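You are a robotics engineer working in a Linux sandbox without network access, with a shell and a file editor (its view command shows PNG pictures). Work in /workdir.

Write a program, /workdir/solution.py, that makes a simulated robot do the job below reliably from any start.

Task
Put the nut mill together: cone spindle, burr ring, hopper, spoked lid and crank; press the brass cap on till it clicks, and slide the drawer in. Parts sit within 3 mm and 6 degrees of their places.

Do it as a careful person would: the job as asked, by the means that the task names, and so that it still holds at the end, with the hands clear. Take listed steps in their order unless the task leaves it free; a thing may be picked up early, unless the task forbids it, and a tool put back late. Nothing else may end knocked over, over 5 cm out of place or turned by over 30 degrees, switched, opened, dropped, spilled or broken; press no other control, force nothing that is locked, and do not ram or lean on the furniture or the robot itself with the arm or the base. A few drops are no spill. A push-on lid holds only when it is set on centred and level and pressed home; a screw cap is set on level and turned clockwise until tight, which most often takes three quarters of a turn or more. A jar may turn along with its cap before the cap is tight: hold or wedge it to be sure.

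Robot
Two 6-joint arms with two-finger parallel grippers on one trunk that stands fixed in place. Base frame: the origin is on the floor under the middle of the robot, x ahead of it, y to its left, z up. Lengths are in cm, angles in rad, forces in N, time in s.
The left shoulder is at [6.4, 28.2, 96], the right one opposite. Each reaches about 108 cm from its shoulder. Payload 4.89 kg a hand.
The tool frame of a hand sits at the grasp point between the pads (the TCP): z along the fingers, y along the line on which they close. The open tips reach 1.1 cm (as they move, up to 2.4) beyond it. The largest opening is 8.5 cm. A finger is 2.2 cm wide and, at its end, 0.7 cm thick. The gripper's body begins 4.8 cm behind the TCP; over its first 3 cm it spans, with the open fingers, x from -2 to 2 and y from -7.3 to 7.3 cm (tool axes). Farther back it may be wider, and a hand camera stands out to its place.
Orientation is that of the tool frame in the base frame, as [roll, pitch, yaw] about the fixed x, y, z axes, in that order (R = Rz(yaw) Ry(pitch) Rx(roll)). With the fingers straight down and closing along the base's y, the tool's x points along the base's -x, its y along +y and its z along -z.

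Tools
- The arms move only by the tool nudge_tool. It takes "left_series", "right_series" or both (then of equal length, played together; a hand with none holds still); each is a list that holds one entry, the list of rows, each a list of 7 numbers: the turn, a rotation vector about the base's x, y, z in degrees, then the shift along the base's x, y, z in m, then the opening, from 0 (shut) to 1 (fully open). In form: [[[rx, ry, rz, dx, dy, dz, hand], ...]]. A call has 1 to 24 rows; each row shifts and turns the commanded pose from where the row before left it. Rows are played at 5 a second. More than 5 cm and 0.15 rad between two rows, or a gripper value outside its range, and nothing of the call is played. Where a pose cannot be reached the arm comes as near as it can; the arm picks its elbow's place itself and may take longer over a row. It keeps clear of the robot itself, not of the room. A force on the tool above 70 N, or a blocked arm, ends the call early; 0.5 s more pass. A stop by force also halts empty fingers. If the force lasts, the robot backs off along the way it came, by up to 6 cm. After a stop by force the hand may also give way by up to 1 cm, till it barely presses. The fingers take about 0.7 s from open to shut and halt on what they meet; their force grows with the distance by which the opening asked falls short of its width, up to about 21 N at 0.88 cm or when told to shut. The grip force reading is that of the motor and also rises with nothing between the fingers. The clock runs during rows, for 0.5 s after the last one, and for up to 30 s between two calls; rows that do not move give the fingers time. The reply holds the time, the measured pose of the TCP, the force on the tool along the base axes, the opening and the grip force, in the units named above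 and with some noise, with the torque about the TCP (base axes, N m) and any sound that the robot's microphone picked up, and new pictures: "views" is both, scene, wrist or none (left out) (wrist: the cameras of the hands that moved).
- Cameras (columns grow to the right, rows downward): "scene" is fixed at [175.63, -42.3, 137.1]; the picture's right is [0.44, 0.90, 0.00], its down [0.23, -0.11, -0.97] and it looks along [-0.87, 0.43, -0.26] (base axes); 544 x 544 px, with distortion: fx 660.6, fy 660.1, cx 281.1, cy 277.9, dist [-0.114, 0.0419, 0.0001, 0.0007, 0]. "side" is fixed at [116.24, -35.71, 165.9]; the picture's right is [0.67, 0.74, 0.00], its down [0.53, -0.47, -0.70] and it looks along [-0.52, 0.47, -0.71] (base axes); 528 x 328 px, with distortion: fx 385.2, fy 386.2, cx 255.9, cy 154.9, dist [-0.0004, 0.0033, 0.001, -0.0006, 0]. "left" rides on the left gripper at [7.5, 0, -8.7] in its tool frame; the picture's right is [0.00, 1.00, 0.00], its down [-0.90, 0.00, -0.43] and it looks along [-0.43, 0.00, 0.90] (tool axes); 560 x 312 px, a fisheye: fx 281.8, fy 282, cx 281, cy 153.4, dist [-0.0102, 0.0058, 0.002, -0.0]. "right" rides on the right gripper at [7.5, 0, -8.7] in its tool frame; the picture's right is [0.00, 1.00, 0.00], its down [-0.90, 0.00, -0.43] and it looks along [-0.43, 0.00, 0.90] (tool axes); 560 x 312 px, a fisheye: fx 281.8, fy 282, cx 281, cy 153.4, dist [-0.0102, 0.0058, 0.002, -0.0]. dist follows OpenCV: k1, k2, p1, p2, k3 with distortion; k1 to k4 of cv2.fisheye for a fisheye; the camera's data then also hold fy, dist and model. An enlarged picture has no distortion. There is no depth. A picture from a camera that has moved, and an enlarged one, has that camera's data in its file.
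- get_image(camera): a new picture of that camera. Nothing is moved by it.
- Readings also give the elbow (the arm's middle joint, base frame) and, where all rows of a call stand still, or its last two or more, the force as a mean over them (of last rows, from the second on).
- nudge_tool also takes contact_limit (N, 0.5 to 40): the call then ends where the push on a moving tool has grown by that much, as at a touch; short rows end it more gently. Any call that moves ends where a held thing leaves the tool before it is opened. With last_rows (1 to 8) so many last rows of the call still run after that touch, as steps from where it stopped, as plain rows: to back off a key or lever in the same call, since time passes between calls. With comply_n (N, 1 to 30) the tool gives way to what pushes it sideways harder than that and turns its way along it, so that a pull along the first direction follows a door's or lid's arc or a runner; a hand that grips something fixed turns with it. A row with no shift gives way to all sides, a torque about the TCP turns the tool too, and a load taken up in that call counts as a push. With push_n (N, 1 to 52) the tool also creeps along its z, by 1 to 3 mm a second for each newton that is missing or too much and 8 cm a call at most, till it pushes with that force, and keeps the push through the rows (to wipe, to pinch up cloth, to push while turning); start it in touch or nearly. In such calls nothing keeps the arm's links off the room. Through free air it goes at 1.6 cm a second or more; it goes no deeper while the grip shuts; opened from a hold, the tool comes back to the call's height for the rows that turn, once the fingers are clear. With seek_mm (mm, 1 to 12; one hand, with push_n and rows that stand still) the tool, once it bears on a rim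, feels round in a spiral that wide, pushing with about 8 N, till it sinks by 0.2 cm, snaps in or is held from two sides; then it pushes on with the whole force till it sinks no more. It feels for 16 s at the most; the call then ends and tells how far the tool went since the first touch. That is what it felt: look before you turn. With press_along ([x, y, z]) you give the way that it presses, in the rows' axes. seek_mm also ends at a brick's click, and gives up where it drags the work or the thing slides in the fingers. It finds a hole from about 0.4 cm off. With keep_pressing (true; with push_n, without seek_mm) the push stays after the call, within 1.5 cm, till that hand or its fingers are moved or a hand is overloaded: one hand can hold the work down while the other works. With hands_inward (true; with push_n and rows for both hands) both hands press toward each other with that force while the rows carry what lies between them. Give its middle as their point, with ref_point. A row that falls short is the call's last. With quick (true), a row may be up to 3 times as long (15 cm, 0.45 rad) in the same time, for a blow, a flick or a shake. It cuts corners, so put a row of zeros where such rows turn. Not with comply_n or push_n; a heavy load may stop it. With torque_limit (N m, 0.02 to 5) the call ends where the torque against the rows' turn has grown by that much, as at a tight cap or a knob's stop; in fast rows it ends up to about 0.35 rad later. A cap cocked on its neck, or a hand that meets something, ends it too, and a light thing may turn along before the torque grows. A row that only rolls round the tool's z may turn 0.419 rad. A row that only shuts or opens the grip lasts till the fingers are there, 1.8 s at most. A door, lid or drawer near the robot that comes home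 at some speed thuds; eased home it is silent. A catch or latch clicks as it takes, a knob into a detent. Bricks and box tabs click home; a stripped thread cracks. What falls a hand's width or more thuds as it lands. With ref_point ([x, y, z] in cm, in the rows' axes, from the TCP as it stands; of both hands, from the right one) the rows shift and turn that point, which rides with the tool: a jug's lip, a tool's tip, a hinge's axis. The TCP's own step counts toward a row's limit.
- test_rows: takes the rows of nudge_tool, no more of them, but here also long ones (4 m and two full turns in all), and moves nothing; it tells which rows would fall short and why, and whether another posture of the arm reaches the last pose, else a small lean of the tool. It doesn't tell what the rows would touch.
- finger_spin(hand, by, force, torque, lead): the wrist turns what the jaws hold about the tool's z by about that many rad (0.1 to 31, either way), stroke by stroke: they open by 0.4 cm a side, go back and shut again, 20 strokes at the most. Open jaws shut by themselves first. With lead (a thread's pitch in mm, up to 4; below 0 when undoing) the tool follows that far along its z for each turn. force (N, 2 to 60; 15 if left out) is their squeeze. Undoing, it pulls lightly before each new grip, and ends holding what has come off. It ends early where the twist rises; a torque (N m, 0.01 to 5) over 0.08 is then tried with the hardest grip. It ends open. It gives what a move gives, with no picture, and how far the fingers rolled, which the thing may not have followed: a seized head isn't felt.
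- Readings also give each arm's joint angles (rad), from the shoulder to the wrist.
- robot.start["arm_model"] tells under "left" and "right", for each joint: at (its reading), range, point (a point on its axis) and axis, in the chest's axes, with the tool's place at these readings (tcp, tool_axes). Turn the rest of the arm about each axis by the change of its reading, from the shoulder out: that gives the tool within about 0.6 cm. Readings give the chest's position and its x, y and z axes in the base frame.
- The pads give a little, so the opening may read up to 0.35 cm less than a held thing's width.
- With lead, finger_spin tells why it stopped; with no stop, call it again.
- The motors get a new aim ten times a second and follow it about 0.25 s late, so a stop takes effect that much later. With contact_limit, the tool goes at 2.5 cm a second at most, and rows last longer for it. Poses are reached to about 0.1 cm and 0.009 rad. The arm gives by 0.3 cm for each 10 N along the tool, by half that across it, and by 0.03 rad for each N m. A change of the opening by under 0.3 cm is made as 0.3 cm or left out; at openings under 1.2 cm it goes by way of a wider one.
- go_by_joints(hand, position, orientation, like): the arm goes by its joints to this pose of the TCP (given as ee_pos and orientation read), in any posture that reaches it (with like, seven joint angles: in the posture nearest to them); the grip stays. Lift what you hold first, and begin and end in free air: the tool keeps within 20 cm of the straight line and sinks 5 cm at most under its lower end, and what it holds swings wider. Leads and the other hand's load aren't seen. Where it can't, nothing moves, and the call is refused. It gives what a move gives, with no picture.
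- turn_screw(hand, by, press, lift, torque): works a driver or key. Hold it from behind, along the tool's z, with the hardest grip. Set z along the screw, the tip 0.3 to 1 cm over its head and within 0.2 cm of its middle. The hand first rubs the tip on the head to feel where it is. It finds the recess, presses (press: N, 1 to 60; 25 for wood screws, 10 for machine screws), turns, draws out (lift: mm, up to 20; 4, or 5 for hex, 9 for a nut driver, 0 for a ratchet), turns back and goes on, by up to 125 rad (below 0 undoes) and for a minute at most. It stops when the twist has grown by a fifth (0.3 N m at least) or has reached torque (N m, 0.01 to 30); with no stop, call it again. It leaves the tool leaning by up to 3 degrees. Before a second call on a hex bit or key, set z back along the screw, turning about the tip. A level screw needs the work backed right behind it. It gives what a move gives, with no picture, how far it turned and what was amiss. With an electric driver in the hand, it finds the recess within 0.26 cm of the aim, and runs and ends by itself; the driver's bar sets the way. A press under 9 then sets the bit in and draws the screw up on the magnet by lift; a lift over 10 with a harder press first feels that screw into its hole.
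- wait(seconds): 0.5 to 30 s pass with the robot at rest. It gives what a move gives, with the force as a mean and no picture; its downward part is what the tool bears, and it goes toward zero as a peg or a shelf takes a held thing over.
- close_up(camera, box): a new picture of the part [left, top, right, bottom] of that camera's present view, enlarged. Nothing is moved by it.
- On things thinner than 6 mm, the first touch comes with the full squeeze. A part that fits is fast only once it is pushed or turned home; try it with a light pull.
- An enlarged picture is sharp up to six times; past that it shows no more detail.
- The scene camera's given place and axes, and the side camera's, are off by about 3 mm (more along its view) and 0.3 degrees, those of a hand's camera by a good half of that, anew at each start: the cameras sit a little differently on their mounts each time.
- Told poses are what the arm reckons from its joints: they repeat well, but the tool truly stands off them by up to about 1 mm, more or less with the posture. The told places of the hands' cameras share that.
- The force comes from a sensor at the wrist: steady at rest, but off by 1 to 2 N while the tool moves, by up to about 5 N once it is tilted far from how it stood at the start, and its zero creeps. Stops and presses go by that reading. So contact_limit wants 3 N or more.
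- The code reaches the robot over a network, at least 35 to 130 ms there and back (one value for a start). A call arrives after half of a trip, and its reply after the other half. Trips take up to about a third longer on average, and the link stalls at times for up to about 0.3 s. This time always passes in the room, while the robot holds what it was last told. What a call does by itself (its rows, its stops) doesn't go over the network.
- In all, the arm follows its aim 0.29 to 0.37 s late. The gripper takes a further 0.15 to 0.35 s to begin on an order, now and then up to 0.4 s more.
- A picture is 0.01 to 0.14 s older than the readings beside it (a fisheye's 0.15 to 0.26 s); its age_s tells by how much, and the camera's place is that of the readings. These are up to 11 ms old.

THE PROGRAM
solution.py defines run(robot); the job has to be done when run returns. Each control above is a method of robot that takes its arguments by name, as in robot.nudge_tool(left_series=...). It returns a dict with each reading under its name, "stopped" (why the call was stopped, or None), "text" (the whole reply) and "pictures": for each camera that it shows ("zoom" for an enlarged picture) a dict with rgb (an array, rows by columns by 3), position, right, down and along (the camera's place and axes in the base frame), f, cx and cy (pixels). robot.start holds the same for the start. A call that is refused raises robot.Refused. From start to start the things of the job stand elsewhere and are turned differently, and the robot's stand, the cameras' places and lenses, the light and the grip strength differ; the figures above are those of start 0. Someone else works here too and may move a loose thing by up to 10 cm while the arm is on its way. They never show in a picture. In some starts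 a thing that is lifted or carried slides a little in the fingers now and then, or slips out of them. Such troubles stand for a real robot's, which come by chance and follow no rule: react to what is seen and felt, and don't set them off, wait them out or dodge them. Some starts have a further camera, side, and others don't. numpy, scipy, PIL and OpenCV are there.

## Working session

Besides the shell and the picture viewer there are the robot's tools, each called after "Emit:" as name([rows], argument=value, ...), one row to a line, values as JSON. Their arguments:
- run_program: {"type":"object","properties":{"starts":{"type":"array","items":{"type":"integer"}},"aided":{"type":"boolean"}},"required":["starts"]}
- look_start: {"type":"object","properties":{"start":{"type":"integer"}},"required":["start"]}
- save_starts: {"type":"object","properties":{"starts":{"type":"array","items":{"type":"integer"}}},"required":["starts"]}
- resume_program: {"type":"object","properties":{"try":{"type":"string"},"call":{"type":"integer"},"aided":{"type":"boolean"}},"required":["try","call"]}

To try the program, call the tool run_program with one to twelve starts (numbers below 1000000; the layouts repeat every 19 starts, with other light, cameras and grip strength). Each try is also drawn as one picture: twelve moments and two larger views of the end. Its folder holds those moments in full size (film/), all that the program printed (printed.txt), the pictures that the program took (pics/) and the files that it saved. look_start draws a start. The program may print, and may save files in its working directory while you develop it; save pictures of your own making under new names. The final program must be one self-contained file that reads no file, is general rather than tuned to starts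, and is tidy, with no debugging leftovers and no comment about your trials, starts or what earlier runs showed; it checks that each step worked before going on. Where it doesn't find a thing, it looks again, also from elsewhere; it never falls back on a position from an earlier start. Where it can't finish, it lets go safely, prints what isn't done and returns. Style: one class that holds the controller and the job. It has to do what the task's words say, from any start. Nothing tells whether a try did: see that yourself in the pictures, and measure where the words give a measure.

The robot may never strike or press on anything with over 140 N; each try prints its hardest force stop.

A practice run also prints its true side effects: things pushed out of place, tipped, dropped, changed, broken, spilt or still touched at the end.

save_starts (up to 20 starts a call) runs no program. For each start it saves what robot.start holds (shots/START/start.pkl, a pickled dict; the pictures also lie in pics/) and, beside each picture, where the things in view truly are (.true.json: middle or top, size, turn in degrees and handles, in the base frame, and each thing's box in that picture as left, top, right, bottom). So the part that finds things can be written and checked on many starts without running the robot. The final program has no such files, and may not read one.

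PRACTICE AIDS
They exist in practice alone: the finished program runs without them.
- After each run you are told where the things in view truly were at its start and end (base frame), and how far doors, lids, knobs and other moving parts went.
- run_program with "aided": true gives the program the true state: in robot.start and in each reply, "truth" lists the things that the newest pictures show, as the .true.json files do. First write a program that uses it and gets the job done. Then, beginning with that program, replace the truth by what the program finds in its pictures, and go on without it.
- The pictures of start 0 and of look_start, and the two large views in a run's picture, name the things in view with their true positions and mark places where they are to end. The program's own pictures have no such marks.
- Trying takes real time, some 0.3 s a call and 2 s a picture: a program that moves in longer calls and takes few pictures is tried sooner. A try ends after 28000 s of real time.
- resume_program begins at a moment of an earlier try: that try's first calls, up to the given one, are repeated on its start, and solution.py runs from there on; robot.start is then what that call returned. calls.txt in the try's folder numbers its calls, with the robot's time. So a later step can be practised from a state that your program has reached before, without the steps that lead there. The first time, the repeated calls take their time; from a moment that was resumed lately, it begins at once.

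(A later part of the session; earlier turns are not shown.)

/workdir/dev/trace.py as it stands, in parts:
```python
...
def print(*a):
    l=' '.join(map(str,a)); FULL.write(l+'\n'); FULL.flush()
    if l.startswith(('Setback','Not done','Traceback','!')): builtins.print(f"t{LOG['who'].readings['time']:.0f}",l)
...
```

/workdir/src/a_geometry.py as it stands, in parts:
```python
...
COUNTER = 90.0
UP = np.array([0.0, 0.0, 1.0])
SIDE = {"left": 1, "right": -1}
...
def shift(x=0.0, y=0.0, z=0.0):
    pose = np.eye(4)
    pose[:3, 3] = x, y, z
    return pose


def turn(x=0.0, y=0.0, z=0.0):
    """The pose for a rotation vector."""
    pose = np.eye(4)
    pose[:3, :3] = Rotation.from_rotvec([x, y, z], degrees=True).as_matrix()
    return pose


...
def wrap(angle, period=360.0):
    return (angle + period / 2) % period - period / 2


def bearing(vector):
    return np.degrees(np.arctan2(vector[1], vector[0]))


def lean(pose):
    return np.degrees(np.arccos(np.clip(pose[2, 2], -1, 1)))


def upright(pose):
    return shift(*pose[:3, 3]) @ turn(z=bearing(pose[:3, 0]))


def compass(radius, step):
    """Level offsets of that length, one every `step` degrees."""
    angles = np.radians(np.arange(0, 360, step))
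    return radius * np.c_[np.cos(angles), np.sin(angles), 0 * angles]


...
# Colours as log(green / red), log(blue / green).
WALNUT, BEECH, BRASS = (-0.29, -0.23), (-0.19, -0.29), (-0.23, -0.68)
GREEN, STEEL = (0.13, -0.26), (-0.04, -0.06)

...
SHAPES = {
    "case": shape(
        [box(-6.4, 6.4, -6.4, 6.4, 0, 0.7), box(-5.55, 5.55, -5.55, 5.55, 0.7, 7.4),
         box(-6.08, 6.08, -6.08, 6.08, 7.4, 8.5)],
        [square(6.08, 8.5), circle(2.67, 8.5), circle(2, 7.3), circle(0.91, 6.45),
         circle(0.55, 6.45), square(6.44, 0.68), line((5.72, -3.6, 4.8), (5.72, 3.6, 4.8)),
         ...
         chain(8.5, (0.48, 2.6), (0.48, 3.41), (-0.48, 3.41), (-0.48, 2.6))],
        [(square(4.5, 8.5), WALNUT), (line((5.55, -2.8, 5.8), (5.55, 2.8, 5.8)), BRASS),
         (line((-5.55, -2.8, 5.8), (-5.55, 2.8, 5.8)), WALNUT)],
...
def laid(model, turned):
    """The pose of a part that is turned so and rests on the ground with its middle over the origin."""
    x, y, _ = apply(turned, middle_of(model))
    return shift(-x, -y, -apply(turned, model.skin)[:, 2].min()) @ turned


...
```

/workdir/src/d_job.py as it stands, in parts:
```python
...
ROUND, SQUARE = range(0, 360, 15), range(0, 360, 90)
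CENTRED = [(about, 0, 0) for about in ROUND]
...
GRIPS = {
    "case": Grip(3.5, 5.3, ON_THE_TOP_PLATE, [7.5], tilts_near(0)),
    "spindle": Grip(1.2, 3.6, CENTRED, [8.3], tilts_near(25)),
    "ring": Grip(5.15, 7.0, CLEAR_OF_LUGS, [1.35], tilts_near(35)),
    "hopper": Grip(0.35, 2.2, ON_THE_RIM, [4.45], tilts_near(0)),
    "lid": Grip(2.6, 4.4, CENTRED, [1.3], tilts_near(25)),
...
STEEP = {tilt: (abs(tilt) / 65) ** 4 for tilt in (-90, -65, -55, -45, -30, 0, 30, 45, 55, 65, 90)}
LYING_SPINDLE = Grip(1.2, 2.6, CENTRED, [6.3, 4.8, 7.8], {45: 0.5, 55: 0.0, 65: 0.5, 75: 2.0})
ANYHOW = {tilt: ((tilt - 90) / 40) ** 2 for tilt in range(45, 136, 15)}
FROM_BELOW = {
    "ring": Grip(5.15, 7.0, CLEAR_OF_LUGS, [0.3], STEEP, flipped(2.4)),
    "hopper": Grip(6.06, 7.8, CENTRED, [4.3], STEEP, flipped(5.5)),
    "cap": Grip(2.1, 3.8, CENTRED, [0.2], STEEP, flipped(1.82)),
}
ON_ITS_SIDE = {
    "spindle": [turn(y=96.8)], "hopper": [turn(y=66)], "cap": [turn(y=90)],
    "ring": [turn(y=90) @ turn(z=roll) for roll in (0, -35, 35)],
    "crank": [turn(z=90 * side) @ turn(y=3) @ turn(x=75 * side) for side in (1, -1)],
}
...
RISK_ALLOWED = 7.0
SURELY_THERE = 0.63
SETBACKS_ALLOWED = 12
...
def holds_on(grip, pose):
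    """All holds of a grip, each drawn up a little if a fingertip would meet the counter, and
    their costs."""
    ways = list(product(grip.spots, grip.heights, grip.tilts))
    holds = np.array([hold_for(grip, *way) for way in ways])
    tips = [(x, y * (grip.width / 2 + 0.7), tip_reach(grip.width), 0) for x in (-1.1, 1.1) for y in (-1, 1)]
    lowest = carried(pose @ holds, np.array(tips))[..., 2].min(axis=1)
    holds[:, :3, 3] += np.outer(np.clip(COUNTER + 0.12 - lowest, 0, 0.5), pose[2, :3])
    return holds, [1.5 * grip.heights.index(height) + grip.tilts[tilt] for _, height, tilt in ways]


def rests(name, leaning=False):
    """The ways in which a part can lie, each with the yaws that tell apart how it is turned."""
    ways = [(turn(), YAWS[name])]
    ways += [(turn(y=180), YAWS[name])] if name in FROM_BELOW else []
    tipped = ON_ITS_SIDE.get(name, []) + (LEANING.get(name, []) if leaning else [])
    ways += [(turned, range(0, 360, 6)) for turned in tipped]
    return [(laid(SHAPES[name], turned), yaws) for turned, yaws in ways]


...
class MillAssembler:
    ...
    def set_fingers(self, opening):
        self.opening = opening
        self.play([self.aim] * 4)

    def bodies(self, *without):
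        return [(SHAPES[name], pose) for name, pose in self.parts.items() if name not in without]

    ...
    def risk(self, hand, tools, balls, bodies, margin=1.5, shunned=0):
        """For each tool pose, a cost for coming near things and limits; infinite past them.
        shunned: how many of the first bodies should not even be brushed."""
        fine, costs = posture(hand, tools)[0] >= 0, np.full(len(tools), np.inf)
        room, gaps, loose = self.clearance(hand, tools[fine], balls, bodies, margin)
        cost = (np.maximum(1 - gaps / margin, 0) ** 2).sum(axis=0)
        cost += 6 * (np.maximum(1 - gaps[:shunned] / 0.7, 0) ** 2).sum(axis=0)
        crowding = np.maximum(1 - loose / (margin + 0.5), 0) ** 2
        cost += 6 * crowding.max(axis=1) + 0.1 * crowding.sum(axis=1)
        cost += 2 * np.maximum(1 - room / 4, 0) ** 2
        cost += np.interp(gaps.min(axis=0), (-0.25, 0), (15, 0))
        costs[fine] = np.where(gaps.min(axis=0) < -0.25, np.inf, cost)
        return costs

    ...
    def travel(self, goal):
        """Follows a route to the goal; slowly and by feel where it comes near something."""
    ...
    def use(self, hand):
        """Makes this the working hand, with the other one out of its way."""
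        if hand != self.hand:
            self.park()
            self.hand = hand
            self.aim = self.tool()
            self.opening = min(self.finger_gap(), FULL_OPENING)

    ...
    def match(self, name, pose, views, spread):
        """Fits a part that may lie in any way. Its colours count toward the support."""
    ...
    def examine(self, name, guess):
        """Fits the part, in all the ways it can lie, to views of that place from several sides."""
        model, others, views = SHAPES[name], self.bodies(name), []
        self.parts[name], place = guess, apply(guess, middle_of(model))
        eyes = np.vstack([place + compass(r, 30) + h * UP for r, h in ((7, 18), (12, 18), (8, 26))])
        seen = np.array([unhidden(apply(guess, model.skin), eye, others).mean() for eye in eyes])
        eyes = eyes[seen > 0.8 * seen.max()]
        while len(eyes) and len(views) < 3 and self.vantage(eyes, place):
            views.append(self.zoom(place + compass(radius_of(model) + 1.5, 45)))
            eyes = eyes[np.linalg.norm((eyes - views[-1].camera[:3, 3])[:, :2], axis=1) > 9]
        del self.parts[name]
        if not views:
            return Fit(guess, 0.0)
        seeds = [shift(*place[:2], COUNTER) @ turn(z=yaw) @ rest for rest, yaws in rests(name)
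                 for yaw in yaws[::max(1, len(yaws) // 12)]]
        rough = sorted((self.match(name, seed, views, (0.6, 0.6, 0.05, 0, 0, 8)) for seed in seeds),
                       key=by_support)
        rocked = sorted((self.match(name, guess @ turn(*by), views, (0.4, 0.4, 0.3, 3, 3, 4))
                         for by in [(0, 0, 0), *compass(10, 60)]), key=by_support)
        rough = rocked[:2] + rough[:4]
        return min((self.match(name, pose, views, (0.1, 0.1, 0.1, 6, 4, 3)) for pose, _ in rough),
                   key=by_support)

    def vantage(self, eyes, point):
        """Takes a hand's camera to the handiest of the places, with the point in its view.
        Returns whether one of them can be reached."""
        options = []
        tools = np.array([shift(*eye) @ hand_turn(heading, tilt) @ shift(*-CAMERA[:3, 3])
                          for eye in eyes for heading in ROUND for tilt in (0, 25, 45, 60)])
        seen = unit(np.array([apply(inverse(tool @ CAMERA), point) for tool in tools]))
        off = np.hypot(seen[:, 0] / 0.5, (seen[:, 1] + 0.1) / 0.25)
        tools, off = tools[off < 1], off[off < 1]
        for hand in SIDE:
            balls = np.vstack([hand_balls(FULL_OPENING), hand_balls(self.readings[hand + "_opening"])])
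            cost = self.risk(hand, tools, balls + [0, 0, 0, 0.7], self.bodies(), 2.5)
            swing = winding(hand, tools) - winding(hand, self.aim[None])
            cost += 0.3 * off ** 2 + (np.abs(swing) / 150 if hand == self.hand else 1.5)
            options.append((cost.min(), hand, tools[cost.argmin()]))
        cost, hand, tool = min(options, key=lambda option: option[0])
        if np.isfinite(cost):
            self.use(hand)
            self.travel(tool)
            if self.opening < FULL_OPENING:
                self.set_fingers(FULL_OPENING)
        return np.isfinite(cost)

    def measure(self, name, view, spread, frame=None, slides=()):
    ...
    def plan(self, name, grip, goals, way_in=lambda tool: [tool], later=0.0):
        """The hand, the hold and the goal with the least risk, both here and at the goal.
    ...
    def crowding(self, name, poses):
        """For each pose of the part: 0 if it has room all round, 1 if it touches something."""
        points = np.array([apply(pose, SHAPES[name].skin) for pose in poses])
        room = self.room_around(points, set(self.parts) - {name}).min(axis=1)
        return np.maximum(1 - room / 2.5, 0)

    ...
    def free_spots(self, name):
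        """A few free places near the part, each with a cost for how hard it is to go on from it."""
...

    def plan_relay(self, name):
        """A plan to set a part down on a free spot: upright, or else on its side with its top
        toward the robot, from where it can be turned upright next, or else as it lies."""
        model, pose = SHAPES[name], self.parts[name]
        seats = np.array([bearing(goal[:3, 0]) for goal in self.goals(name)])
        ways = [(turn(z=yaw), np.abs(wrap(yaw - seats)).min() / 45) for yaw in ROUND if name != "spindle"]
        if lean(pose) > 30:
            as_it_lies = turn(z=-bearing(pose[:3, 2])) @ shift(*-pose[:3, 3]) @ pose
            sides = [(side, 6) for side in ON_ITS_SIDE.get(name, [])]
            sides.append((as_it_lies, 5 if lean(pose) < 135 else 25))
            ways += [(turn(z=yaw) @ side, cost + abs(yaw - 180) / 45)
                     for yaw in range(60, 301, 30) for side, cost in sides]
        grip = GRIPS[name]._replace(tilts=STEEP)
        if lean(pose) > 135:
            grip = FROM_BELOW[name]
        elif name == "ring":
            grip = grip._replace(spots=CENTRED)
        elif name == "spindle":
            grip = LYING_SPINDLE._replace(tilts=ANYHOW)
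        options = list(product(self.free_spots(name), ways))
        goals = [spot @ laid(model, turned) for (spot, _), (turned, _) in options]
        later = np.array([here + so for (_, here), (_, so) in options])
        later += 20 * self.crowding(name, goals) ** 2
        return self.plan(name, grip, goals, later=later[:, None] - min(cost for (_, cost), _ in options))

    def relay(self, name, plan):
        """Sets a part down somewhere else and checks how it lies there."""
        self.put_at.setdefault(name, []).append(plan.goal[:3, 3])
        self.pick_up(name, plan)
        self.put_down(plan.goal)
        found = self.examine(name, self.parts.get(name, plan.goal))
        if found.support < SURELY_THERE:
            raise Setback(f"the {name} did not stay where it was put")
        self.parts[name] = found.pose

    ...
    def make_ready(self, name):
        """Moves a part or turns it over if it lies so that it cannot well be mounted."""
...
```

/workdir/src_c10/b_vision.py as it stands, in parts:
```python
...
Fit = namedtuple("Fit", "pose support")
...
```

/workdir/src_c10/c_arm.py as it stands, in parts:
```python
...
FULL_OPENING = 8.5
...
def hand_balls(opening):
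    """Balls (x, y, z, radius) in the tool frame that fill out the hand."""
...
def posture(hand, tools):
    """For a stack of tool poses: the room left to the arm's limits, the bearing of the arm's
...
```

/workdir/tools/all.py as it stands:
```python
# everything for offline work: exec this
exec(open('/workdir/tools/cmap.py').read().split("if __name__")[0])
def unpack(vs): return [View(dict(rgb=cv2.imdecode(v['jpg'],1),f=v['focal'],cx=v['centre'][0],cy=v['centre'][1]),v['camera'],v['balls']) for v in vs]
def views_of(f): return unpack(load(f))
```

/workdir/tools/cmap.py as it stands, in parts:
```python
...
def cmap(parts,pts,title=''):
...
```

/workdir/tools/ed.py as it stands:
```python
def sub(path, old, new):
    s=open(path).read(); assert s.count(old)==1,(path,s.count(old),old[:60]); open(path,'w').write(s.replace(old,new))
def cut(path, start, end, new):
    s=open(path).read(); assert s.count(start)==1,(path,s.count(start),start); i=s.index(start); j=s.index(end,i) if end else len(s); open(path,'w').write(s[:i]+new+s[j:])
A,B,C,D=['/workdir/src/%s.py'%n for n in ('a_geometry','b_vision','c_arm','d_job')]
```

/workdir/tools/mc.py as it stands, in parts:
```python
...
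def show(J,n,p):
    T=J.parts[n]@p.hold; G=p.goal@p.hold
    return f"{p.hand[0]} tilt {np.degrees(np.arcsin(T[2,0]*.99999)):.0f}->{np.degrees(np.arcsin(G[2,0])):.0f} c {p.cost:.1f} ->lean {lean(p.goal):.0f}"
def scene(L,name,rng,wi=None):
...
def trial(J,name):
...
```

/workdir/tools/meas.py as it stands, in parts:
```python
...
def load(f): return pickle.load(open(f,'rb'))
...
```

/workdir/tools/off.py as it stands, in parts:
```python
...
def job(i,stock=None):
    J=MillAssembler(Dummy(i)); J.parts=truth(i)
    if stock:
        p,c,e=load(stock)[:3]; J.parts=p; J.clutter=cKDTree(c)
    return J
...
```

```bash
cd /workdir; cat > /tmp/e.py <<'EOF'
exec(open('/workdir/tools/ed.py').read())
sub(A,"""WALNUT, BEECH, BRASS = (-0.29, -0.23), (-0.19, -0.29), (-0.23, -0.68)
GREEN, STEEL = (0.13, -0.26), (-0.04, -0.06)""","""WALNUT, BEECH, BRASS = (-0.29, -0.23), (-0.19, -0.29), (-0.26, -0.82)
GREEN, STEEL, LABEL = (0.13, -0.26), (-0.04, -0.06), (-0.23, -0.68)""")
sub(A,"(5.55, 2.8, 5.8)), BRASS),","(5.55, 2.8, 5.8)), LABEL),")
sub(D,"""        return min((self.match(name, pose, views, (0.1, 0.1, 0.1, 6, 4, 3)) for pose, _ in rough),
                   key=by_support)
""","""        pose = min((self.match(name, pose, views, (0.1, 0.1, 0.1, 6, 4, 3)) for pose, _ in rough),
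                   key=by_support).pose
        verdicts = [self.match(name, pose, [view], (0.06, 0.06, 0.06, 0, 0, 0)) for view in views]
        return Fit(pose, np.median([verdict.support for verdict in verdicts]))
""")
sub(D,"SURELY_THERE = 0.63","SURELY_THERE = 0.64")
sub(D,"""        eyes = np.vstack([place + compass(r, 30) + h * UP for r, h in ((7, 18), (12, 18), (8, 26))])
""","""        rings = (7, 18), (12, 18), (8, 26), (14, 32)
        eyes = np.vstack([place + compass(radius, 30) + height * UP for radius, height in rings])
""")
sub(D,'''        Returns whether one of them can be reached."""''','''        Returns whether one of them can be reached safely."""''')
sub(D,"""        tools, off = tools[off < 1], off[off < 1]
""","""        tools, off = tools[off < 1], off[off < 1]
        liking = 0.3 * off ** 2 + np.linalg.norm(tools[:, :3, 3] - point, axis=1) / 15
""")
sub(D,"cost += 0.3 * off ** 2 + (np.abs(swing)","cost += liking + (np.abs(swing)")
sub(D,"""        if np.isfinite(cost):
            self.use(hand)
            self.travel(tool)
            if self.opening < FULL_OPENING:
                self.set_fingers(FULL_OPENING)
        return np.isfinite(cost)
""","""        if cost > RISK_ALLOWED + 3:
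            return False
        self.use(hand)
        self.travel(tool)
        if self.opening < FULL_OPENING:
            self.set_fingers(FULL_OPENING)
        return True
""")
EOF
python3 /tmp/e.py; cat tools/off.py; cat > /tmp/p.py <<'EOF'
import sys; sys.argv=['x']
exec(open('/workdir/tools/mc.py').read().split("if __name__=='__main__' and len(sys.argv)>2")[0])
J=job(139%19); P,pts,ce,mounted,wa=load('runs/034_start139/stock4.pkl'); J.parts=dict(P); J.clutter=cKDTree(pts); J.mounted=mounted; J.work_area=wa
cv2.imwrite('/tmp/o.png',cmap(P,pts))
def relay(n,p):
    J.put_at.setdefault(n,[]).append(p.goal[:3,3]); print(show(J,n,p),p.goal[:3,3],bearing(p.goal[:3,2])); J.parts[n]=p.goal
J.relay=relay
J.make_ready('cap')
EOF
timeout 550 python3 -u /tmp/p.py
```

```text
# offline harness: MillAssembler with a dummy robot
exec(open('/workdir/tools/lib.py').read())
exec(open('/workdir/src/d_job.py').read())
class Dummy:
    def __init__(s,i): s.start=load(f'/workdir/shots/{i%19}/start.pkl')
def job(i,stock=None):
    J=MillAssembler(Dummy(i)); J.parts=truth(i)
    if stock:
        p,c,e=load(stock)[:3]; J.parts=p; J.clutter=cKDTree(c)
    return J
def seat(J,name):
    J.parts[name]=J.parts['case']@SEATS[name].place; J.mounted.append(name)
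def desc(p): return f"{p[:3,3]} yaw {bearing(p[:3,0]):.1f} lean {lean(p):.1f}"
def area(J): J.work_area=cv2.convexHull(np.float32(np.vstack([apply(p,m.skin)[:,:2] for m,p in J.bodies()])))
l tilt 45->45 c 28.7 ->lean 179 [76.31 11.55 91.83] -180.0
l tilt -29->-29 c 27.8 ->lean 179 [70.6  -4.16 91.83] 180.0
l tilt 29->29 c 27.7 ->lean 179 [ 74.31 -14.43  91.83] 180.0
r tilt 55->-35 c 11.4 ->lean 90 [ 85.06 -13.42  91.05] 89.99999999999999
r tilt -90->0 c inf ->lean 0 [85.75 17.03 90.  ] 0.0
```

View /tmp/o.png

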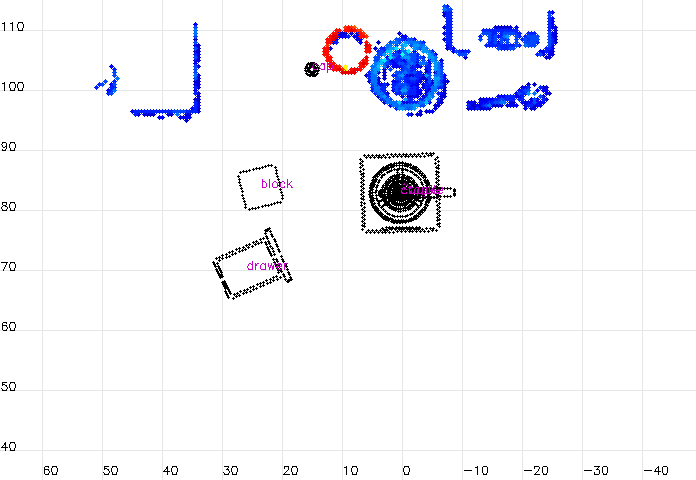

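```bash
cd /workdir; cat src/c_arm.py | sed -n 1,126p; cat > /tmp/p.py <<'EOF'
import sys; sys.argv=['x']
exec(open('/workdir/tools/mc.py').read().split("if __name__=='__main__' and len(sys.argv)>2")[0])
J=job(139%19); P,pts,ce,mounted,wa=load('runs/034_start139/stock4.pkl'); J.parts=dict(P); J.clutter=cKDTree(pts); J.mounted=mounted; J.work_area=wa
m=SHAPES['cap']; oth=J.bodies('cap'); g=FROM_BELOW['cap']
both=np.vstack([hand_balls(2.5),hand_balls(3.8)])
for place in ((70.6,-4.2),(76.3,11.5),(74.3,-14.4)):
  up=shift(*place,90)@laid(m,turn(y=180))
  holds,_=holds_on(g,up); ways=list(product(g.spots,g.heights,g.tilts))
  print(place)
  for t in (55,45,-45,-30):
    hs=holds[[w[2]==t for w in ways]]
    print('  tilt',t,'pick',[np.round(np.sort(J.risk(h,up@hs,both,oth))[[0,3,8]],1).tolist() for h in SIDE])
    print('     put ',[[round(float(J.risk(h,shift(*place,90)@laid(m,turn(z=y)@turn(y=90))@hs,both,oth).min()),1) for y in range(0,360,30)] for h in SIDE])
EOF
timeout 550 python3 -u /tmp/p.py
```

```text
# ---------------------------------------------------------------- the arm and the hand

ARM_BASE = np.array([6.0, 42.0, 96.0])
UPPER_ARM, FOREARM, WRIST_OFFSET, WRIST_LINK, HAND_LENGTH = 42.5, 39.2, 13.4, 10.0, 24.2
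FULL_OPENING = 8.5
CAMERA_TILT = 25.5
CAMERA = shift(7.5, 0, -8.8) @ turn(y=-CAMERA_TILT) @ turn(z=90)


def hand_turn(heading, tilt):
    """Fingers down with the camera toward `heading`, then swung that way by `tilt`."""
    return turn(z=heading) @ turn(y=-tilt) @ turn(x=180)


def tip_reach(opening):
    """How far the fingertips stand out beyond the TCP."""
    return np.sqrt(5.7 ** 2 - (opening / 2 - 0.47) ** 2) - 3.23


def hand_balls(opening):
    """Balls (x, y, z, radius) in the tool frame that fill out the hand."""
    w, tip = opening / 2, tip_reach(opening)
    balls = [(x, w + 0.4, tip - z, 0.45) for x in (-0.7, 0, 0.7) for z in (0.4, 1.1, 1.9, 2.7, 3.5)]
    balls += [(x, w + 0.85, tip - z, 0.65) for x in (-0.35, 0.35) for z in (1.3, 2.4, 3.5)]
    for t in np.linspace(0, 1, 5):
        inner = np.array([w + 0.8, tip - 4.6]) * (1 - t) + np.array([1.3, -7.7]) * t
        outer = np.array([w + 1.8 + 3.6 * t, tip - 4.3 - 4.2 * t])
        if opening > 4:
            outer[0] -= (w - 2) * t
        balls += [(x, *inner, 0.8) for x in (-1.2, 0, 1.2)] + [(x, *outer, 0.85) for x in (-0.6, 0.6)]
    balls += [(0, 1.9, -6.8, 2.0), (0, 4.3, -7.8, 1.5)]
    balls += [(x, -y, z, r) for x, y, z, r in balls]
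    balls += [(0, 0, -6.8, 2.0), (8.0, 0, -9.9, 1.9), (5.3, 0, -11.0, 0.9)]
    return np.array(balls + [(0, 0, -z, 4.6) for z in (12, 15, 19, 23, 27)])


def posture(hand, tools):
    """For a stack of tool poses: the room left to the arm's limits, the bearing of the arm's
    plane, and balls along its wrist and forearm. The room is below zero out of reach."""
    base = ARM_BASE * [1, SIDE[hand], 1]
    x_axis, z_axis = tools[:, :3, 0], tools[:, :3, 2]
    wrist = tools[:, :3, 3] - HAND_LENGTH * z_axis - base
    out = np.maximum(np.hypot(wrist[:, 0], wrist[:, 1]), WRIST_OFFSET)
    swing = np.arctan2(wrist[:, 1], wrist[:, 0]) + SIDE[hand] * np.arcsin(WRIST_OFFSET / out)
    ahead = np.c_[np.cos(swing), np.sin(swing), 0 * swing]
    across = np.cross(UP, ahead)
    link = unit(np.cross(z_axis, across))
    end = wrist - WRIST_LINK * link + SIDE[hand] * WRIST_OFFSET * across
    span = np.linalg.norm(end, axis=1)
    cos = (UPPER_ARM ** 2 + span ** 2 - FOREARM ** 2) / (2 * UPPER_ARM * span)
    rise = np.arctan2(end[:, 2], (end * ahead).sum(axis=1)) + np.arccos(np.clip(cos, -1, 1))
    elbow = UPPER_ARM * (np.cos(rise)[:, None] * ahead + np.sin(rise)[:, None] * UP)
    roll = np.degrees(np.arccos(np.clip(-(x_axis * link).sum(axis=1), -1, 1)))
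    room = np.min([UPPER_ARM + FOREARM - 0.8 - span, span - 24, (171 - roll) / 3,
                   (0.85 - np.abs((z_axis * across).sum(axis=1))) * 40], axis=0)
    joint = wrist - WRIST_LINK * link
    centres = [wrist - link * t for t in (5, 10, 12)] + [(joint + end) / 2, end]
    centres += [end + (elbow - end) * t for t in (0.15, 0.3, 0.5)]
    centres = np.stack(centres, axis=1) + base
    return room, np.degrees(swing), np.concatenate([centres, 0 * centres[..., :1] + 5.2], axis=2)


def carried(tools, balls):
    """The balls' places for a stack of tool poses."""
    centres = balls[:, :3] @ tools[:, :3, :3].transpose(0, 2, 1) + tools[:, None, :3, 3]
    return np.concatenate([centres, 0 * centres[..., :1] + balls[:, 3:]], axis=2)


def winding(hand, tools):
    """The hand's heading, counted on through the range that the wrist can turn."""
    middle = posture(hand, tools)[1] + 180
    return middle + wrap(bearing(tools[:, :3, 1].T) + 90 - middle)


def between(hand, start, end, fractions):
    """Tool poses along a straight move that turns the way round that the wrist can go."""
    ends = np.array([start, end])
    heading = winding(hand, ends)
    first, last = (turn(z=-h) @ pose for h, pose in zip(heading, ends))
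    t = np.array(fractions)[:, None]
    swings = Rotation.from_rotvec((heading[0] + t * (heading[1] - heading[0])) * UP, degrees=True)
    tilts = Rotation.from_rotvec(t * turn_between(first, last), degrees=True)
    tools = np.tile(start, (len(t), 1, 1))
    tools[:, :3, :3] = (swings * tilts).as_matrix() @ first[:3, :3]
    tools[:, :3, 3] += t * (end - start)[:3, 3]
    return tools


def straight(hand, start, end, step=3.0, angle=7.0):
    """The poses of a straight move in steps of at most the given size, without the start."""
    turns = Rotation.from_matrix(between(hand, start, end, np.linspace(0, 1, 9))[:, :3, :3])
    swept = 8 * np.degrees((turns[1:] * turns[:-1].inv()).magnitude().max())
    count = int(max(np.linalg.norm(end[:3, 3] - start[:3, 3]) / step, swept / angle)) + 1
    return between(hand, start, end, np.arange(1, count + 1) / count)


def raised(pose, *heights):
    return np.array([shift(z=height) @ pose for height in heights])


def way_out(tool):
    """The poses by which the hand leaves a part: back along its fingers, then up."""
    back = tool @ shift(z=-4)
    return [tool, tool @ shift(z=-2), back, shift(z=7 - (back - tool)[2, 3]) @ back]


def cheapest_way(stops, rates, true_cost):
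    """The legs of a cheap way from the first of the stops to the second. A leg's cost is guessed
    from the rates per length at its ends and middle, and worked out once it looks worth taking."""
    fit_ones = np.r_[0, 1, 2 + np.argsort(rates[2:])[:300]]
    places, ends = stops[fit_ones], rates[fit_ones]
    middles = rates[cKDTree(stops).query((places[:, None] + places) / 2)[1]]
    lengths = np.linalg.norm(places[:, None] - places, axis=2) + 1
    costs = lengths * (ends[:, None] + middles + ends) / 3
    known = np.zeros(costs.shape, bool)
    while True:
        before, way = dijkstra(costs, indices=0, return_predecessors=True)[1], [1]
        while way[0] > 0:
            way.insert(0, before[way[0]])
        fresh = [leg for leg in zip(way, way[1:]) if not known[leg]]
        if not fresh:
            return list(zip(fit_ones[way], fit_ones[way[1:]]))
        for i, j in fresh:
            costs[i, j], known[i, j] = true_cost(fit_ones[i], fit_ones[j]) + 1, True
        costs[~known] *= 1.005

(70.6, -4.2)
  tilt 55 pick [[0.6, 0.7, inf], [0.6, 0.6, 1.4]]
     put  [[0.7, 0.7, 0.7, inf, inf, inf, inf, inf, inf, inf, 0.8, 0.7], [0.7, 0.7, 0.7, 0.7, inf, inf, inf, inf, inf, inf, 0.8, 0.7]]
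  tilt 45 pick [[0.6, 0.6, 2.3], [0.6, 0.6, 0.6]]
     put  [[5.4, 5.4, 5.4, inf, inf, inf, inf, inf, inf, inf, 5.4, 5.4], [5.4, 5.4, 5.4, 5.4, inf, inf, inf, inf, inf, inf, 5.4, 5.4]]
  tilt -45 pick [[0.6, 0.6, 0.6], [0.6, 0.6, 0.6]]
     put  [[5.4, 5.4, 5.4, inf, inf, inf, inf, inf, inf, inf, 5.4, inf], [5.5, 7.3, 5.4, 5.4, inf, inf, inf, inf, inf, inf, 5.4, 5.4]]
  tilt -30 pick [[0.6, 0.6, 0.6], [0.6, 0.6, 0.6]]
     put  [[inf, inf, inf, inf, inf, inf, inf, inf, inf, inf, inf, inf], [inf, inf, inf, inf, inf, inf, inf, inf, inf, inf, inf, inf]]
(76.3, 11.5)
  tilt 55 pick [[0.6, 1.2, 2.7], [1.2, 2.2, inf]]
     put  [[0.7, 14.8, inf, inf, inf, inf, inf, 2.6, 0.7, 0.8, 0.9, 0.7], [0.7, 14.8, inf, inf, inf, inf, inf, inf, inf, inf, inf, 0.7]]
  tilt 45 pick [[0.6, 0.6, 1.0], [0.6, 0.7, inf]]
     put  [[5.6, 5.7, inf, inf, inf, inf, inf, inf, 6.9, 6.2, inf, 5.8], [5.6, 5.7, inf, inf, inf, inf, inf, inf, inf, inf, inf, 5.8]]
  tilt -45 pick [[0.6, 0.7, 1.6], [0.6, 0.7, inf]]
     put  [[6.6, 5.7, inf, inf, inf, inf, inf, inf, 5.8, 5.6, 5.4, 6.1], [5.6, inf, inf, inf, inf, inf, inf, inf, inf, inf, inf, 5.8]]
  tilt -30 pick [[0.6, 0.6, 0.6], [0.6, 0.9, inf]]
     put  [[inf, inf, inf, inf, inf, inf, inf, inf, inf, inf, inf, inf], [inf, inf, inf, inf, inf, inf, inf, inf, inf, inf, inf, inf]]
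(74.3, -14.4)
  tilt 55 pick [[0.6, 1.6, inf], [0.6, 0.6, 1.0]]
     put  [[0.7, 0.7, inf, inf, inf, inf, inf, inf, inf, 3.0, inf, 0.7], [0.7, 0.7, 0.7, 0.7, 0.7, 0.8, inf, inf, inf, 3.0, inf, 0.7]]
  tilt 45 pick [[0.6, 1.1, inf], [0.6, 0.6, 0.6]]
     put  [[5.4, 5.4, inf, inf, inf, inf, inf, inf, inf, inf, inf, 5.4], [5.4, 5.4, 5.4, 5.4, 5.4, 6.9, inf, inf, inf, inf, inf, 5.4]]
  tilt -45 pick [[0.6, 0.6, inf], [0.6, 0.6, 0.6]]
     put  [[5.4, 5.4, inf, inf, inf, inf, inf, inf, inf, inf, inf, inf], [6.8, 5.6, 5.4, 5.4, 5.4, 6.9, inf, inf, inf, inf, inf, 5.4]]
  tilt -30 pick [[0.6, 0.6, 1.3], [0.6, 0.6, 0.6]]
     put  [[inf, inf, inf, inf, inf, inf, inf, inf, inf, inf, inf, inf], [inf, inf, inf, inf, inf, inf, inf, inf, inf, inf, inf, inf]]
```

```bash
cd /workdir; cat > /tmp/e.py <<'EOF'
exec(open('/workdir/tools/ed.py').read())
sub(D,'''def rests(name, leaning=False):''','''def turning_grip(name, pose):
    """The grip by which a part that lies so is moved or turned over."""
    if name == "spindle":
        return LYING_SPINDLE._replace(tilts=ANYHOW)
    if lean(pose) > 135:
        return FROM_BELOW[name]
    return GRIPS[name]._replace(tilts=STEEP, spots=CENTRED if name == "ring" else GRIPS[name].spots)


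def rests(name, leaning=False):''')
cut(D,'    def plan_relay(self, name):','    def relay(self, name, plan):','''    def awkwardness(self, name, poses):
        """For poses in which a part lies the same way up, how hard it is to take it from there
        so that it can be turned upright."""
        grip = LYING_SPINDLE if name == "spindle" else turning_grip(name, poses[0])
        holds, liking = holds_on(grip, poses[0])
        from_above = (poses[0] @ holds)[:, 2, 2] < -0.5
        tools = np.concatenate([pose @ holds[from_above] for pose in poses])
        balls, others = hand_balls(grip.opening), self.bodies(name)
        risks = np.min([self.risk(hand, tools, balls, others) for hand in SIDE], axis=0)
        return np.minimum((risks.reshape(len(poses), -1) + 2 * liking[from_above]).min(axis=1), 15)

    def plan_relay(self, name):
        """A plan to set a part down on a free spot: upright, or else on its side, from where it
        can be turned upright next, or else as it lies."""
        model, pose, spots = SHAPES[name], self.parts[name], self.free_spots(name)
        seats = np.array([bearing(goal[:3, 0]) for goal in self.goals(name)])
        ways = [(turn(), 0)] if name != "spindle" else []
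        if lean(pose) > 30:
            as_it_lies = turn(z=-bearing(pose[:3, 2])) @ shift(*-pose[:3, 3]) @ pose
            ways += [(side, 5) for side in ON_ITS_SIDE.get(name, [])]
            ways.append((as_it_lies, 4 if lean(pose) < 135 else 25))
        goals, later = [], []
        for turned, cost in ways:
            options = list(product(spots, ROUND[::2] if cost else ROUND))
            poses = [spot @ laid(model, turn(z=yaw) @ turned) for (spot, _), yaw in options]
            costs = cost + np.array([here - spots[0][1] for (_, here), _ in options])
            if cost:
                costs += self.awkwardness(name, poses)
            else:
                costs += [np.abs(wrap(yaw - seats)).min() / 45 for _, yaw in options]
            goals += poses
            later += list(costs + 20 * self.crowding(name, poses) ** 2)
        return self.plan(name, turning_grip(name, pose), goals, later=np.c_[later])

''')
sub(D,"    return holds, [1.5 * grip.heights.index(height) + grip.tilts[tilt] for _, height, tilt in ways]",
"    return holds, np.array([1.5 * grip.heights.index(z) + grip.tilts[tilt] for _, z, tilt in ways])")
EOF
python3 /tmp/e.py; cat > /tmp/p.py <<'EOF'
import sys; sys.argv=['x']
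exec(open('/workdir/tools/mc.py').read().split("if __name__=='__main__' and len(sys.argv)>2")[0])
J=job(139%19); P,pts,ce,mounted,wa=load('runs/034_start139/stock4.pkl'); J.parts=dict(P); J.clutter=cKDTree(pts); J.mounted=mounted; J.work_area=wa
def relay(n,p):
    J.put_at.setdefault(n,[]).append(p.goal[:3,3]); print(show(J,n,p),p.goal[:3,3],bearing(p.goal[:3,2]),time.process_time()); J.parts[n]=p.goal
J.relay=relay
J.make_ready('cap')
EOF
timeout 550 python3 -u /tmp/p.py
```

```text
l tilt 45->45 c 29.0 ->lean 179 [85.06 13.1  91.83] -120.00000000000001 18.935749873
l tilt -31->-31 c 28.4 ->lean 179 [69.78 11.23 91.83] -120.00000000000001 40.736935581
l tilt 29->29 c 28.4 ->lean 179 [70.59 -4.14 91.83] -120.00000000000004 78.744825602
r tilt 29->29 c 28.3 ->lean 179 [ 74.31 -14.42  91.83] -120.00000000000001 102.879587881
r tilt -29->-29 c 28.3 ->lean 179 [ 85.06 -12.5   91.83] -120.00000000000001 127.249019545
r tilt -29->-29 c 28.3 ->lean 179 [ 85.06 -12.5   91.83] -120.00000000000004 142.518640438Traceback (most recent call last):
  File "/tmp/p.py", line 7, in <module>
    J.make_ready('cap')
    ~~~~~~~~~~~~^^^^^^^
  File "<string>", line 945, in make_ready
Setback: the cap cannot be got into a good grip
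```

```bash
cd /workdir; cat > /tmp/p.py <<'EOF'
import sys; sys.argv=['x']
exec(open('/workdir/tools/mc.py').read().split("if __name__=='__main__' and len(sys.argv)>2")[0])
J=job(139%19); P,pts,ce,mounted,wa=load('runs/034_start139/stock4.pkl'); J.parts=dict(P); J.clutter=cKDTree(pts); J.mounted=mounted; J.work_area=wa
m=SHAPES['cap']; J.parts['cap']=shift(70.6,-4.2,90)@laid(m,turn(y=179.1))
spots=J.free_spots('cap')
for s,c in spots:
    poses=[s@laid(m,turn(z=y)@turn(y=90)) for y in range(0,360,30)]
    print(s[:2,3],round(c,1),J.awkwardness('cap',poses).round(1), poses[0][2,3])
    print('    ',np.array([J.plan('cap',FROM_BELOW['cap'],[p]).cost for p in poses[:4]+poses[-3:]]).round(1))
EOF
timeout 550 python3 -u /tmp/p.py
```

```text
[ 74.3  -14.43] 0.3 [2.8 4.3 3.2 1.8 2.1 0.9 1.1 1.1 1.1 1.1 0.9 1.6] 91.05
     [inf inf inf inf inf inf inf]
[ 80.54 -12.51] 0.3 [8.3 8.3 8.6 8.3 3.6 7.1 1.3 1.1 1.  1.1 1.1 2.6] 91.05
     [inf inf inf inf inf inf inf]
[70.58  4.74] 0.4 [8.1 8.3 8.3 1.1 0.9 1.1 1.1 1.1 1.1 2.2 8.4 8.1] 91.05
     [inf inf inf inf inf inf inf]
[70.58 -4.16] 0.4 [8.1 8.1 8.3 2.3 1.1 1.1 1.1 1.1 0.9 1.1 8.3 8.3] 91.05
     [inf inf inf inf inf inf inf]
[76.3  11.55] 0.4 [5.2 2.2 1.3 1.1 1.1 1.2 1.1 0.9 8.3 8.1 8.1 8.1] 91.05
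     [inf inf inf inf inf inf inf]
```

```bash
cd /workdir; cat > /tmp/p.py <<'EOF'
import sys; sys.argv=['x']
exec(open('/workdir/tools/mc.py').read().split("if __name__=='__main__' and len(sys.argv)>2")[0])
J=job(139%19); P,pts,ce,mounted,wa=load('runs/034_start139/stock4.pkl'); J.parts=dict(P); J.clutter=cKDTree(pts); J.mounted=mounted; J.work_area=wa
m=SHAPES['cap']; g=FROM_BELOW['cap']; oth=J.bodies('cap')
both=np.vstack([hand_balls(2.5),hand_balls(3.8)]); ways=list(product(g.spots,g.heights,g.tilts))
for ly in (180,179.1):
  up=shift(70.6,-4.2,90)@laid(m,turn(y=ly)); holds,_=holds_on(g,up)
  for t in (55,45,-45):
    hs=holds[[w[2]==t for w in ways]]; goal=shift(70.6,-4.2,90)@laid(m,turn(z=30)@turn(y=90))
    print(ly,t,'pick',np.round(J.risk('right',up@hs,both,[*oth,(m,up)]),1))
    print('      put',np.round(J.risk('right',goal@hs,both,oth),1))
EOF
timeout 550 python3 -u /tmp/p.py
```

```text
180 55 pick [1.7 inf inf 1.4 1.4 1.6 2.4 2.  inf inf inf inf inf inf inf inf inf inf inf 2.2 2.2 2.1 1.4 1.4]
      put [inf inf inf inf inf inf inf inf inf inf inf inf 0.7 inf inf inf inf inf inf inf inf inf inf inf]
180 45 pick [1.4 inf 3.2 1.4 1.4 1.4 1.4 2.1 inf inf inf inf inf inf inf inf inf inf inf inf 1.4 1.4 1.4 1.4]
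      put [inf inf inf inf inf inf inf inf inf inf inf inf 5.4 inf inf inf inf inf inf inf inf inf inf inf]
180 -45 pick [inf inf inf inf inf inf inf inf 1.4 1.4 1.4 1.4 1.4 1.4 1.4 1.4 1.4 1.4 1.4 2.1 inf inf inf inf]
      put [7.3 inf inf inf inf inf inf inf inf inf inf inf inf inf inf inf inf inf inf inf inf inf inf inf]
179.1 55 pick [1.7 inf inf 1.4 1.4 1.6 2.4 2.  inf inf inf inf inf inf inf inf inf inf inf 2.3 2.4 2.3 1.4 1.4]
      put [inf inf inf inf inf inf inf inf inf inf inf inf 0.7 inf inf inf inf inf inf inf inf inf inf inf]
179.1 45 pick [1.5 inf 3.2 1.4 1.4 1.4 1.4 2.2 inf inf inf inf inf inf inf inf inf inf inf inf 1.4 1.4 1.4 1.4]
      put [inf inf inf inf inf inf inf inf inf inf inf inf 5.4 inf inf inf inf inf inf inf inf inf inf inf]
179.1 -45 pick [inf inf inf inf inf inf inf inf 1.4 1.4 1.4 1.4 1.4 1.4 1.4 1.4 1.4 1.4 1.4 2.2 inf inf inf inf]
      put [7.3 inf inf inf inf inf inf inf inf inf inf inf inf inf inf inf inf inf inf inf inf inf inf inf]
```

```bash
cd /workdir; cat > /tmp/e.py <<'EOF'
exec(open('/workdir/tools/ed.py').read())
sub(D,"""        fine, costs = posture(hand, tools)[0] >= 0, np.full(len(tools), np.inf)
""","""        if len(tools) > 3000:
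            return np.concatenate([self.risk(hand, half, balls, bodies, margin, shunned)
                                   for half in np.array_split(tools, 2)])
        fine = (posture(hand, tools)[0] >= 0) & (tools[:, 2] @ [0, 0, -12, 1] > COUNTER + 4)
        costs = np.full(len(tools), np.inf)
""")
sub(D,"""            ways += [(side, 5) for side in ON_ITS_SIDE.get(name, [])]
""","""            rolls = range(0, 360, 180 if name == "ring" else 60) if lean(pose) > 135 else [0]
            ways += [(side @ turn(z=roll), 5) for side in ON_ITS_SIDE.get(name, []) for roll in rolls]
""")
EOF
python3 /tmp/e.py; cat > /tmp/p.py <<'EOF'
import sys,resource; sys.argv=['x']
exec(open('/workdir/tools/mc.py').read().split("if __name__=='__main__' and len(sys.argv)>2")[0])
J=job(139%19); P,pts,ce,mounted,wa=load('runs/034_start139/stock4.pkl'); J.parts=dict(P); J.clutter=cKDTree(pts); J.mounted=mounted; J.work_area=wa
def relay(n,p):
    J.put_at.setdefault(n,[]).append(p.goal[:3,3]); print(show(J,n,p),p.goal[:3,3],bearing(p.goal[:3,2]),time.process_time()); J.parts[n]=p.goal
J.relay=relay
J.make_ready('cap'); print(resource.getrusage(resource.RUSAGE_SELF).ru_maxrss//1024)
EOF
timeout 550 python3 -u /tmp/p.py; sed -i 's/log.append(.relay .+show(J,n,p))/log.append("relay "+show(J,n,p)); J.put_at.setdefault(n,[]).append(p.goal[:3,3])/' tools/mc.py; grep -n "def relay" -A3 tools/mc.py
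```

```text
l tilt 56->-35 c 10.6 ->lean 90 [ 73.51 -13.98  91.04] -30.00000000000003 34.987387153
r tilt -35->55 c 3.4 ->lean 0 [70.58 -4.16 90.  ] 0.0 55.860440883
159
21:    def relay(n,p):
22-        log.append("relay "+show(J,n,p)); J.put_at.setdefault(n,[]).append(p.goal[:3,3])
23-        if np.isinf(p.cost): raise Setback('inf')
24-        J.parts[n]=p.goal; log.append(p.cost)
```

```bash
cd /workdir; cat > /tmp/p.py <<'EOF'
import sys; sys.argv=['x']
exec(open('/workdir/tools/mc.py').read().split("if __name__=='__main__' and len(sys.argv)>2")[0])
for k in range(5):
  for name in ('cap','ring','hopper'):
    rng=np.random.default_rng(k+50*len(name)); L=int(rng.integers(19))
    J=scene(L,name,rng,1); t=time.time()
    c,log=trial(J,name); print('BAD' if np.isinf(c) else 'ok',name,k,L,' | '.join(log).replace('relay ','').replace('tilt ',''),'%.0fs'%(time.time()-t))
EOF
export OMP_NUM_THREADS=1 OPENBLAS_NUM_THREADS=1; (timeout 1100 python3 -u /tmp/p.py > /tmp/a.txt 2>&1 &) ; (timeout 1100 python3 -u tools/mc.py 300 32 spindle crank cap ring > /tmp/b.txt 2>&1 &); sleep 570; cat /tmp/a.txt; sed 's/relay //g;s/tilt //g' /tmp/b.txt
```

```text
ok cap 0 9 l 55->-35 c 13.5 ->lean 90 | l 60->-30 c 2.8 ->lean 0 | mount l 25->25 c 2.7 ->lean 0 57s
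ok ring 0 0 r 45->-44 c 9.4 ->lean 90 | l 34->-55 c 5.4 ->lean 0 | mount l 35->35 c 2.0 ->lean 0 28s
ok hopper 0 0 r -55->59 c 6.4 ->lean 66 | l 34->-30 c 1.0 ->lean 0 | mount l -25->-25 c 3.0 ->lean 0 87s
ok cap 1 13 l 55->-35 c 9.3 ->lean 90 | l 45->-45 c 2.9 ->lean 0 | mount r 25->25 c 2.7 ->lean 0 75s
ok ring 1 5 r -45->44 c 7.3 ->lean 90 | l -45->45 c 2.0 ->lean 0 | mount l 35->35 c 2.0 ->lean 0 70s
ok hopper 1 4 r -55->59 c 6.6 ->lean 66 | r -1->65 c 6.4 ->lean 0 | mount l 25->25 c 3.0 ->lean 0 91s
ok cap 2 13 l 55->-35 c 9.3 ->lean 90 | l 60->-30 c 2.9 ->lean 0 | mount l 25->25 c 2.7 ->lean 0 57s
ok ring 2 3 l 45->-44 c 7.3 ->lean 90 | l 44->-45 c 1.2 ->lean 0 | mount l 35->35 c 2.0 ->lean 0 23s
ok  300 0 spindle lean 97 gap 1.2 l 8->8 c 13.1 ->lean 97 | mount l -42->55 c 2.9 ->lean 0 14s
ok  301 4 crank lean 75 gap 3.0 l -44->30 c 3.1 ->lean 0 | mount r 25->25 c 3.2 ->lean 0 92s
ok  302 15 cap lean 90 gap 3.4 l 45->-45 c 3.0 ->lean 0 | mount l 25->25 c 2.7 ->lean 0 41s
ok  303 7 ring lean 180 gap 1.2 l 45->-44 c 7.5 ->lean 90 | r 45->-45 c 1.2 ->lean 0 | mount r 35->35 c 2.0 ->lean 0 33s
BAD 304 14 spindle lean 97 gap 1.5 r -83->-83 c inf ->lean 97 | inf 13s
ok  305 6 crank lean 75 gap 1.9 r -6->65 c 13.9 ->lean 0 | mount r 25->25 c 3.6 ->lean 0 22s
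ok  306 15 cap lean 0 gap 6.1 mount l 25->25 c 2.7 ->lean 0 3s
ok  307 18 ring lean 90 gap 1.4 r -44->45 c 1.3 ->lean 0 | mount r 35->35 c 2.0 ->lean 0 27s
ok  308 11 spindle lean 97 gap 0.8 mount r -40->55 c 5.3 ->lean 0 1s
ok  309 11 crank lean 0 gap 5.1 mount r 25->25 c 2.5 ->lean 0 9s
ok  310 2 cap lean 180 gap 3.0 l 55->-35 c 13.5 ->lean 90 | r 45->-45 c 2.9 ->lean 0 | mount r 25->25 c 2.7 ->lean 0 47s
ok  311 6 ring lean 0 gap 1.6 mount r 35->35 c 2.1 ->lean 0 1s
hi  312 0 spindle lean 97 gap 0.9 l 19->19 c 48.1 ->lean 97 | mount l -42->55 c 2.9 ->lean 0 13s
ok  313 5 crank lean 75 gap 6.6 l 44->-30 c 2.9 ->lean 0 | mount r 25->25 c 2.5 ->lean 0 84s
ok  314 8 cap lean 90 gap 7.8 l 45->-45 c 2.9 ->lean 0 | mount r 25->25 c 2.7 ->lean 0 21s
ok  315 12 ring lean 90 gap 3.2 r 45->-45 c 1.2 ->lean 0 | mount r 35->35 c 2.0 ->lean 0 17s
hi  316 0 spindle lean 97 gap 0.4 l 22->22 c 20.0 ->lean 97 | mount l -40->55 c 1.8 ->lean 0 8s
ok  317 3 crank lean 75 gap 8.5 l 44->-30 c 3.3 ->lean 0 | mount l 25->25 c 2.5 ->lean 0 34s
ok  318 2 cap lean 90 gap 2.3 l -34->55 c 6.4 ->lean 0 | mount l 25->25 c 2.7 ->lean 0 10s
BAD 319 17 ring lean 180 gap 0.9 r -0->0 c inf ->lean 0 | inf 9s
ok  320 5 spindle lean 97 gap 0.4 mount l -31->65 c 2.8 ->lean 0 0s
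hi  321 7 crank lean 75 gap 0.2 l 42->-30 c 14.0 ->lean 0 | mount l 25->25 c 2.4 ->lean 0 27s
ok  322 1 cap lean 0 gap 1.3 mount l 25->25 c 2.9 ->lean 0 1s
```

```bash
cd /workdir; pkill -f mc.py; pkill -f /tmp/p.py; cat > /tmp/p.py <<'EOF'
import sys; sys.argv=['x']
exec(open('/workdir/tools/mc.py').read().split("if __name__=='__main__' and len(sys.argv)>2")[0])
ims=[]
for k in (304,319,312,316):
    names='spindle crank cap ring'.split(); rng=np.random.default_rng(k); name=names[k%4]; L=int(rng.integers(19)); J=scene(L,name,rng)
    im=cmap(J.parts,J.clutter.data,str(k)); p=J.parts[name][:3,3]; u,v=int((67-p[1])*6),int((115-p[0])*6)
    im=np.pad(im,((150,150),(150,150),(0,0)),constant_values=255)[v+10:v+290,u+10:u+290]; ims.append(cv2.resize(im,None,fx=1.4,fy=1.4))
cv2.imwrite('/tmp/o.png',np.hstack(ims))
EOF
timeout 500 python3 /tmp/p.py
```

```text
(no output)
```

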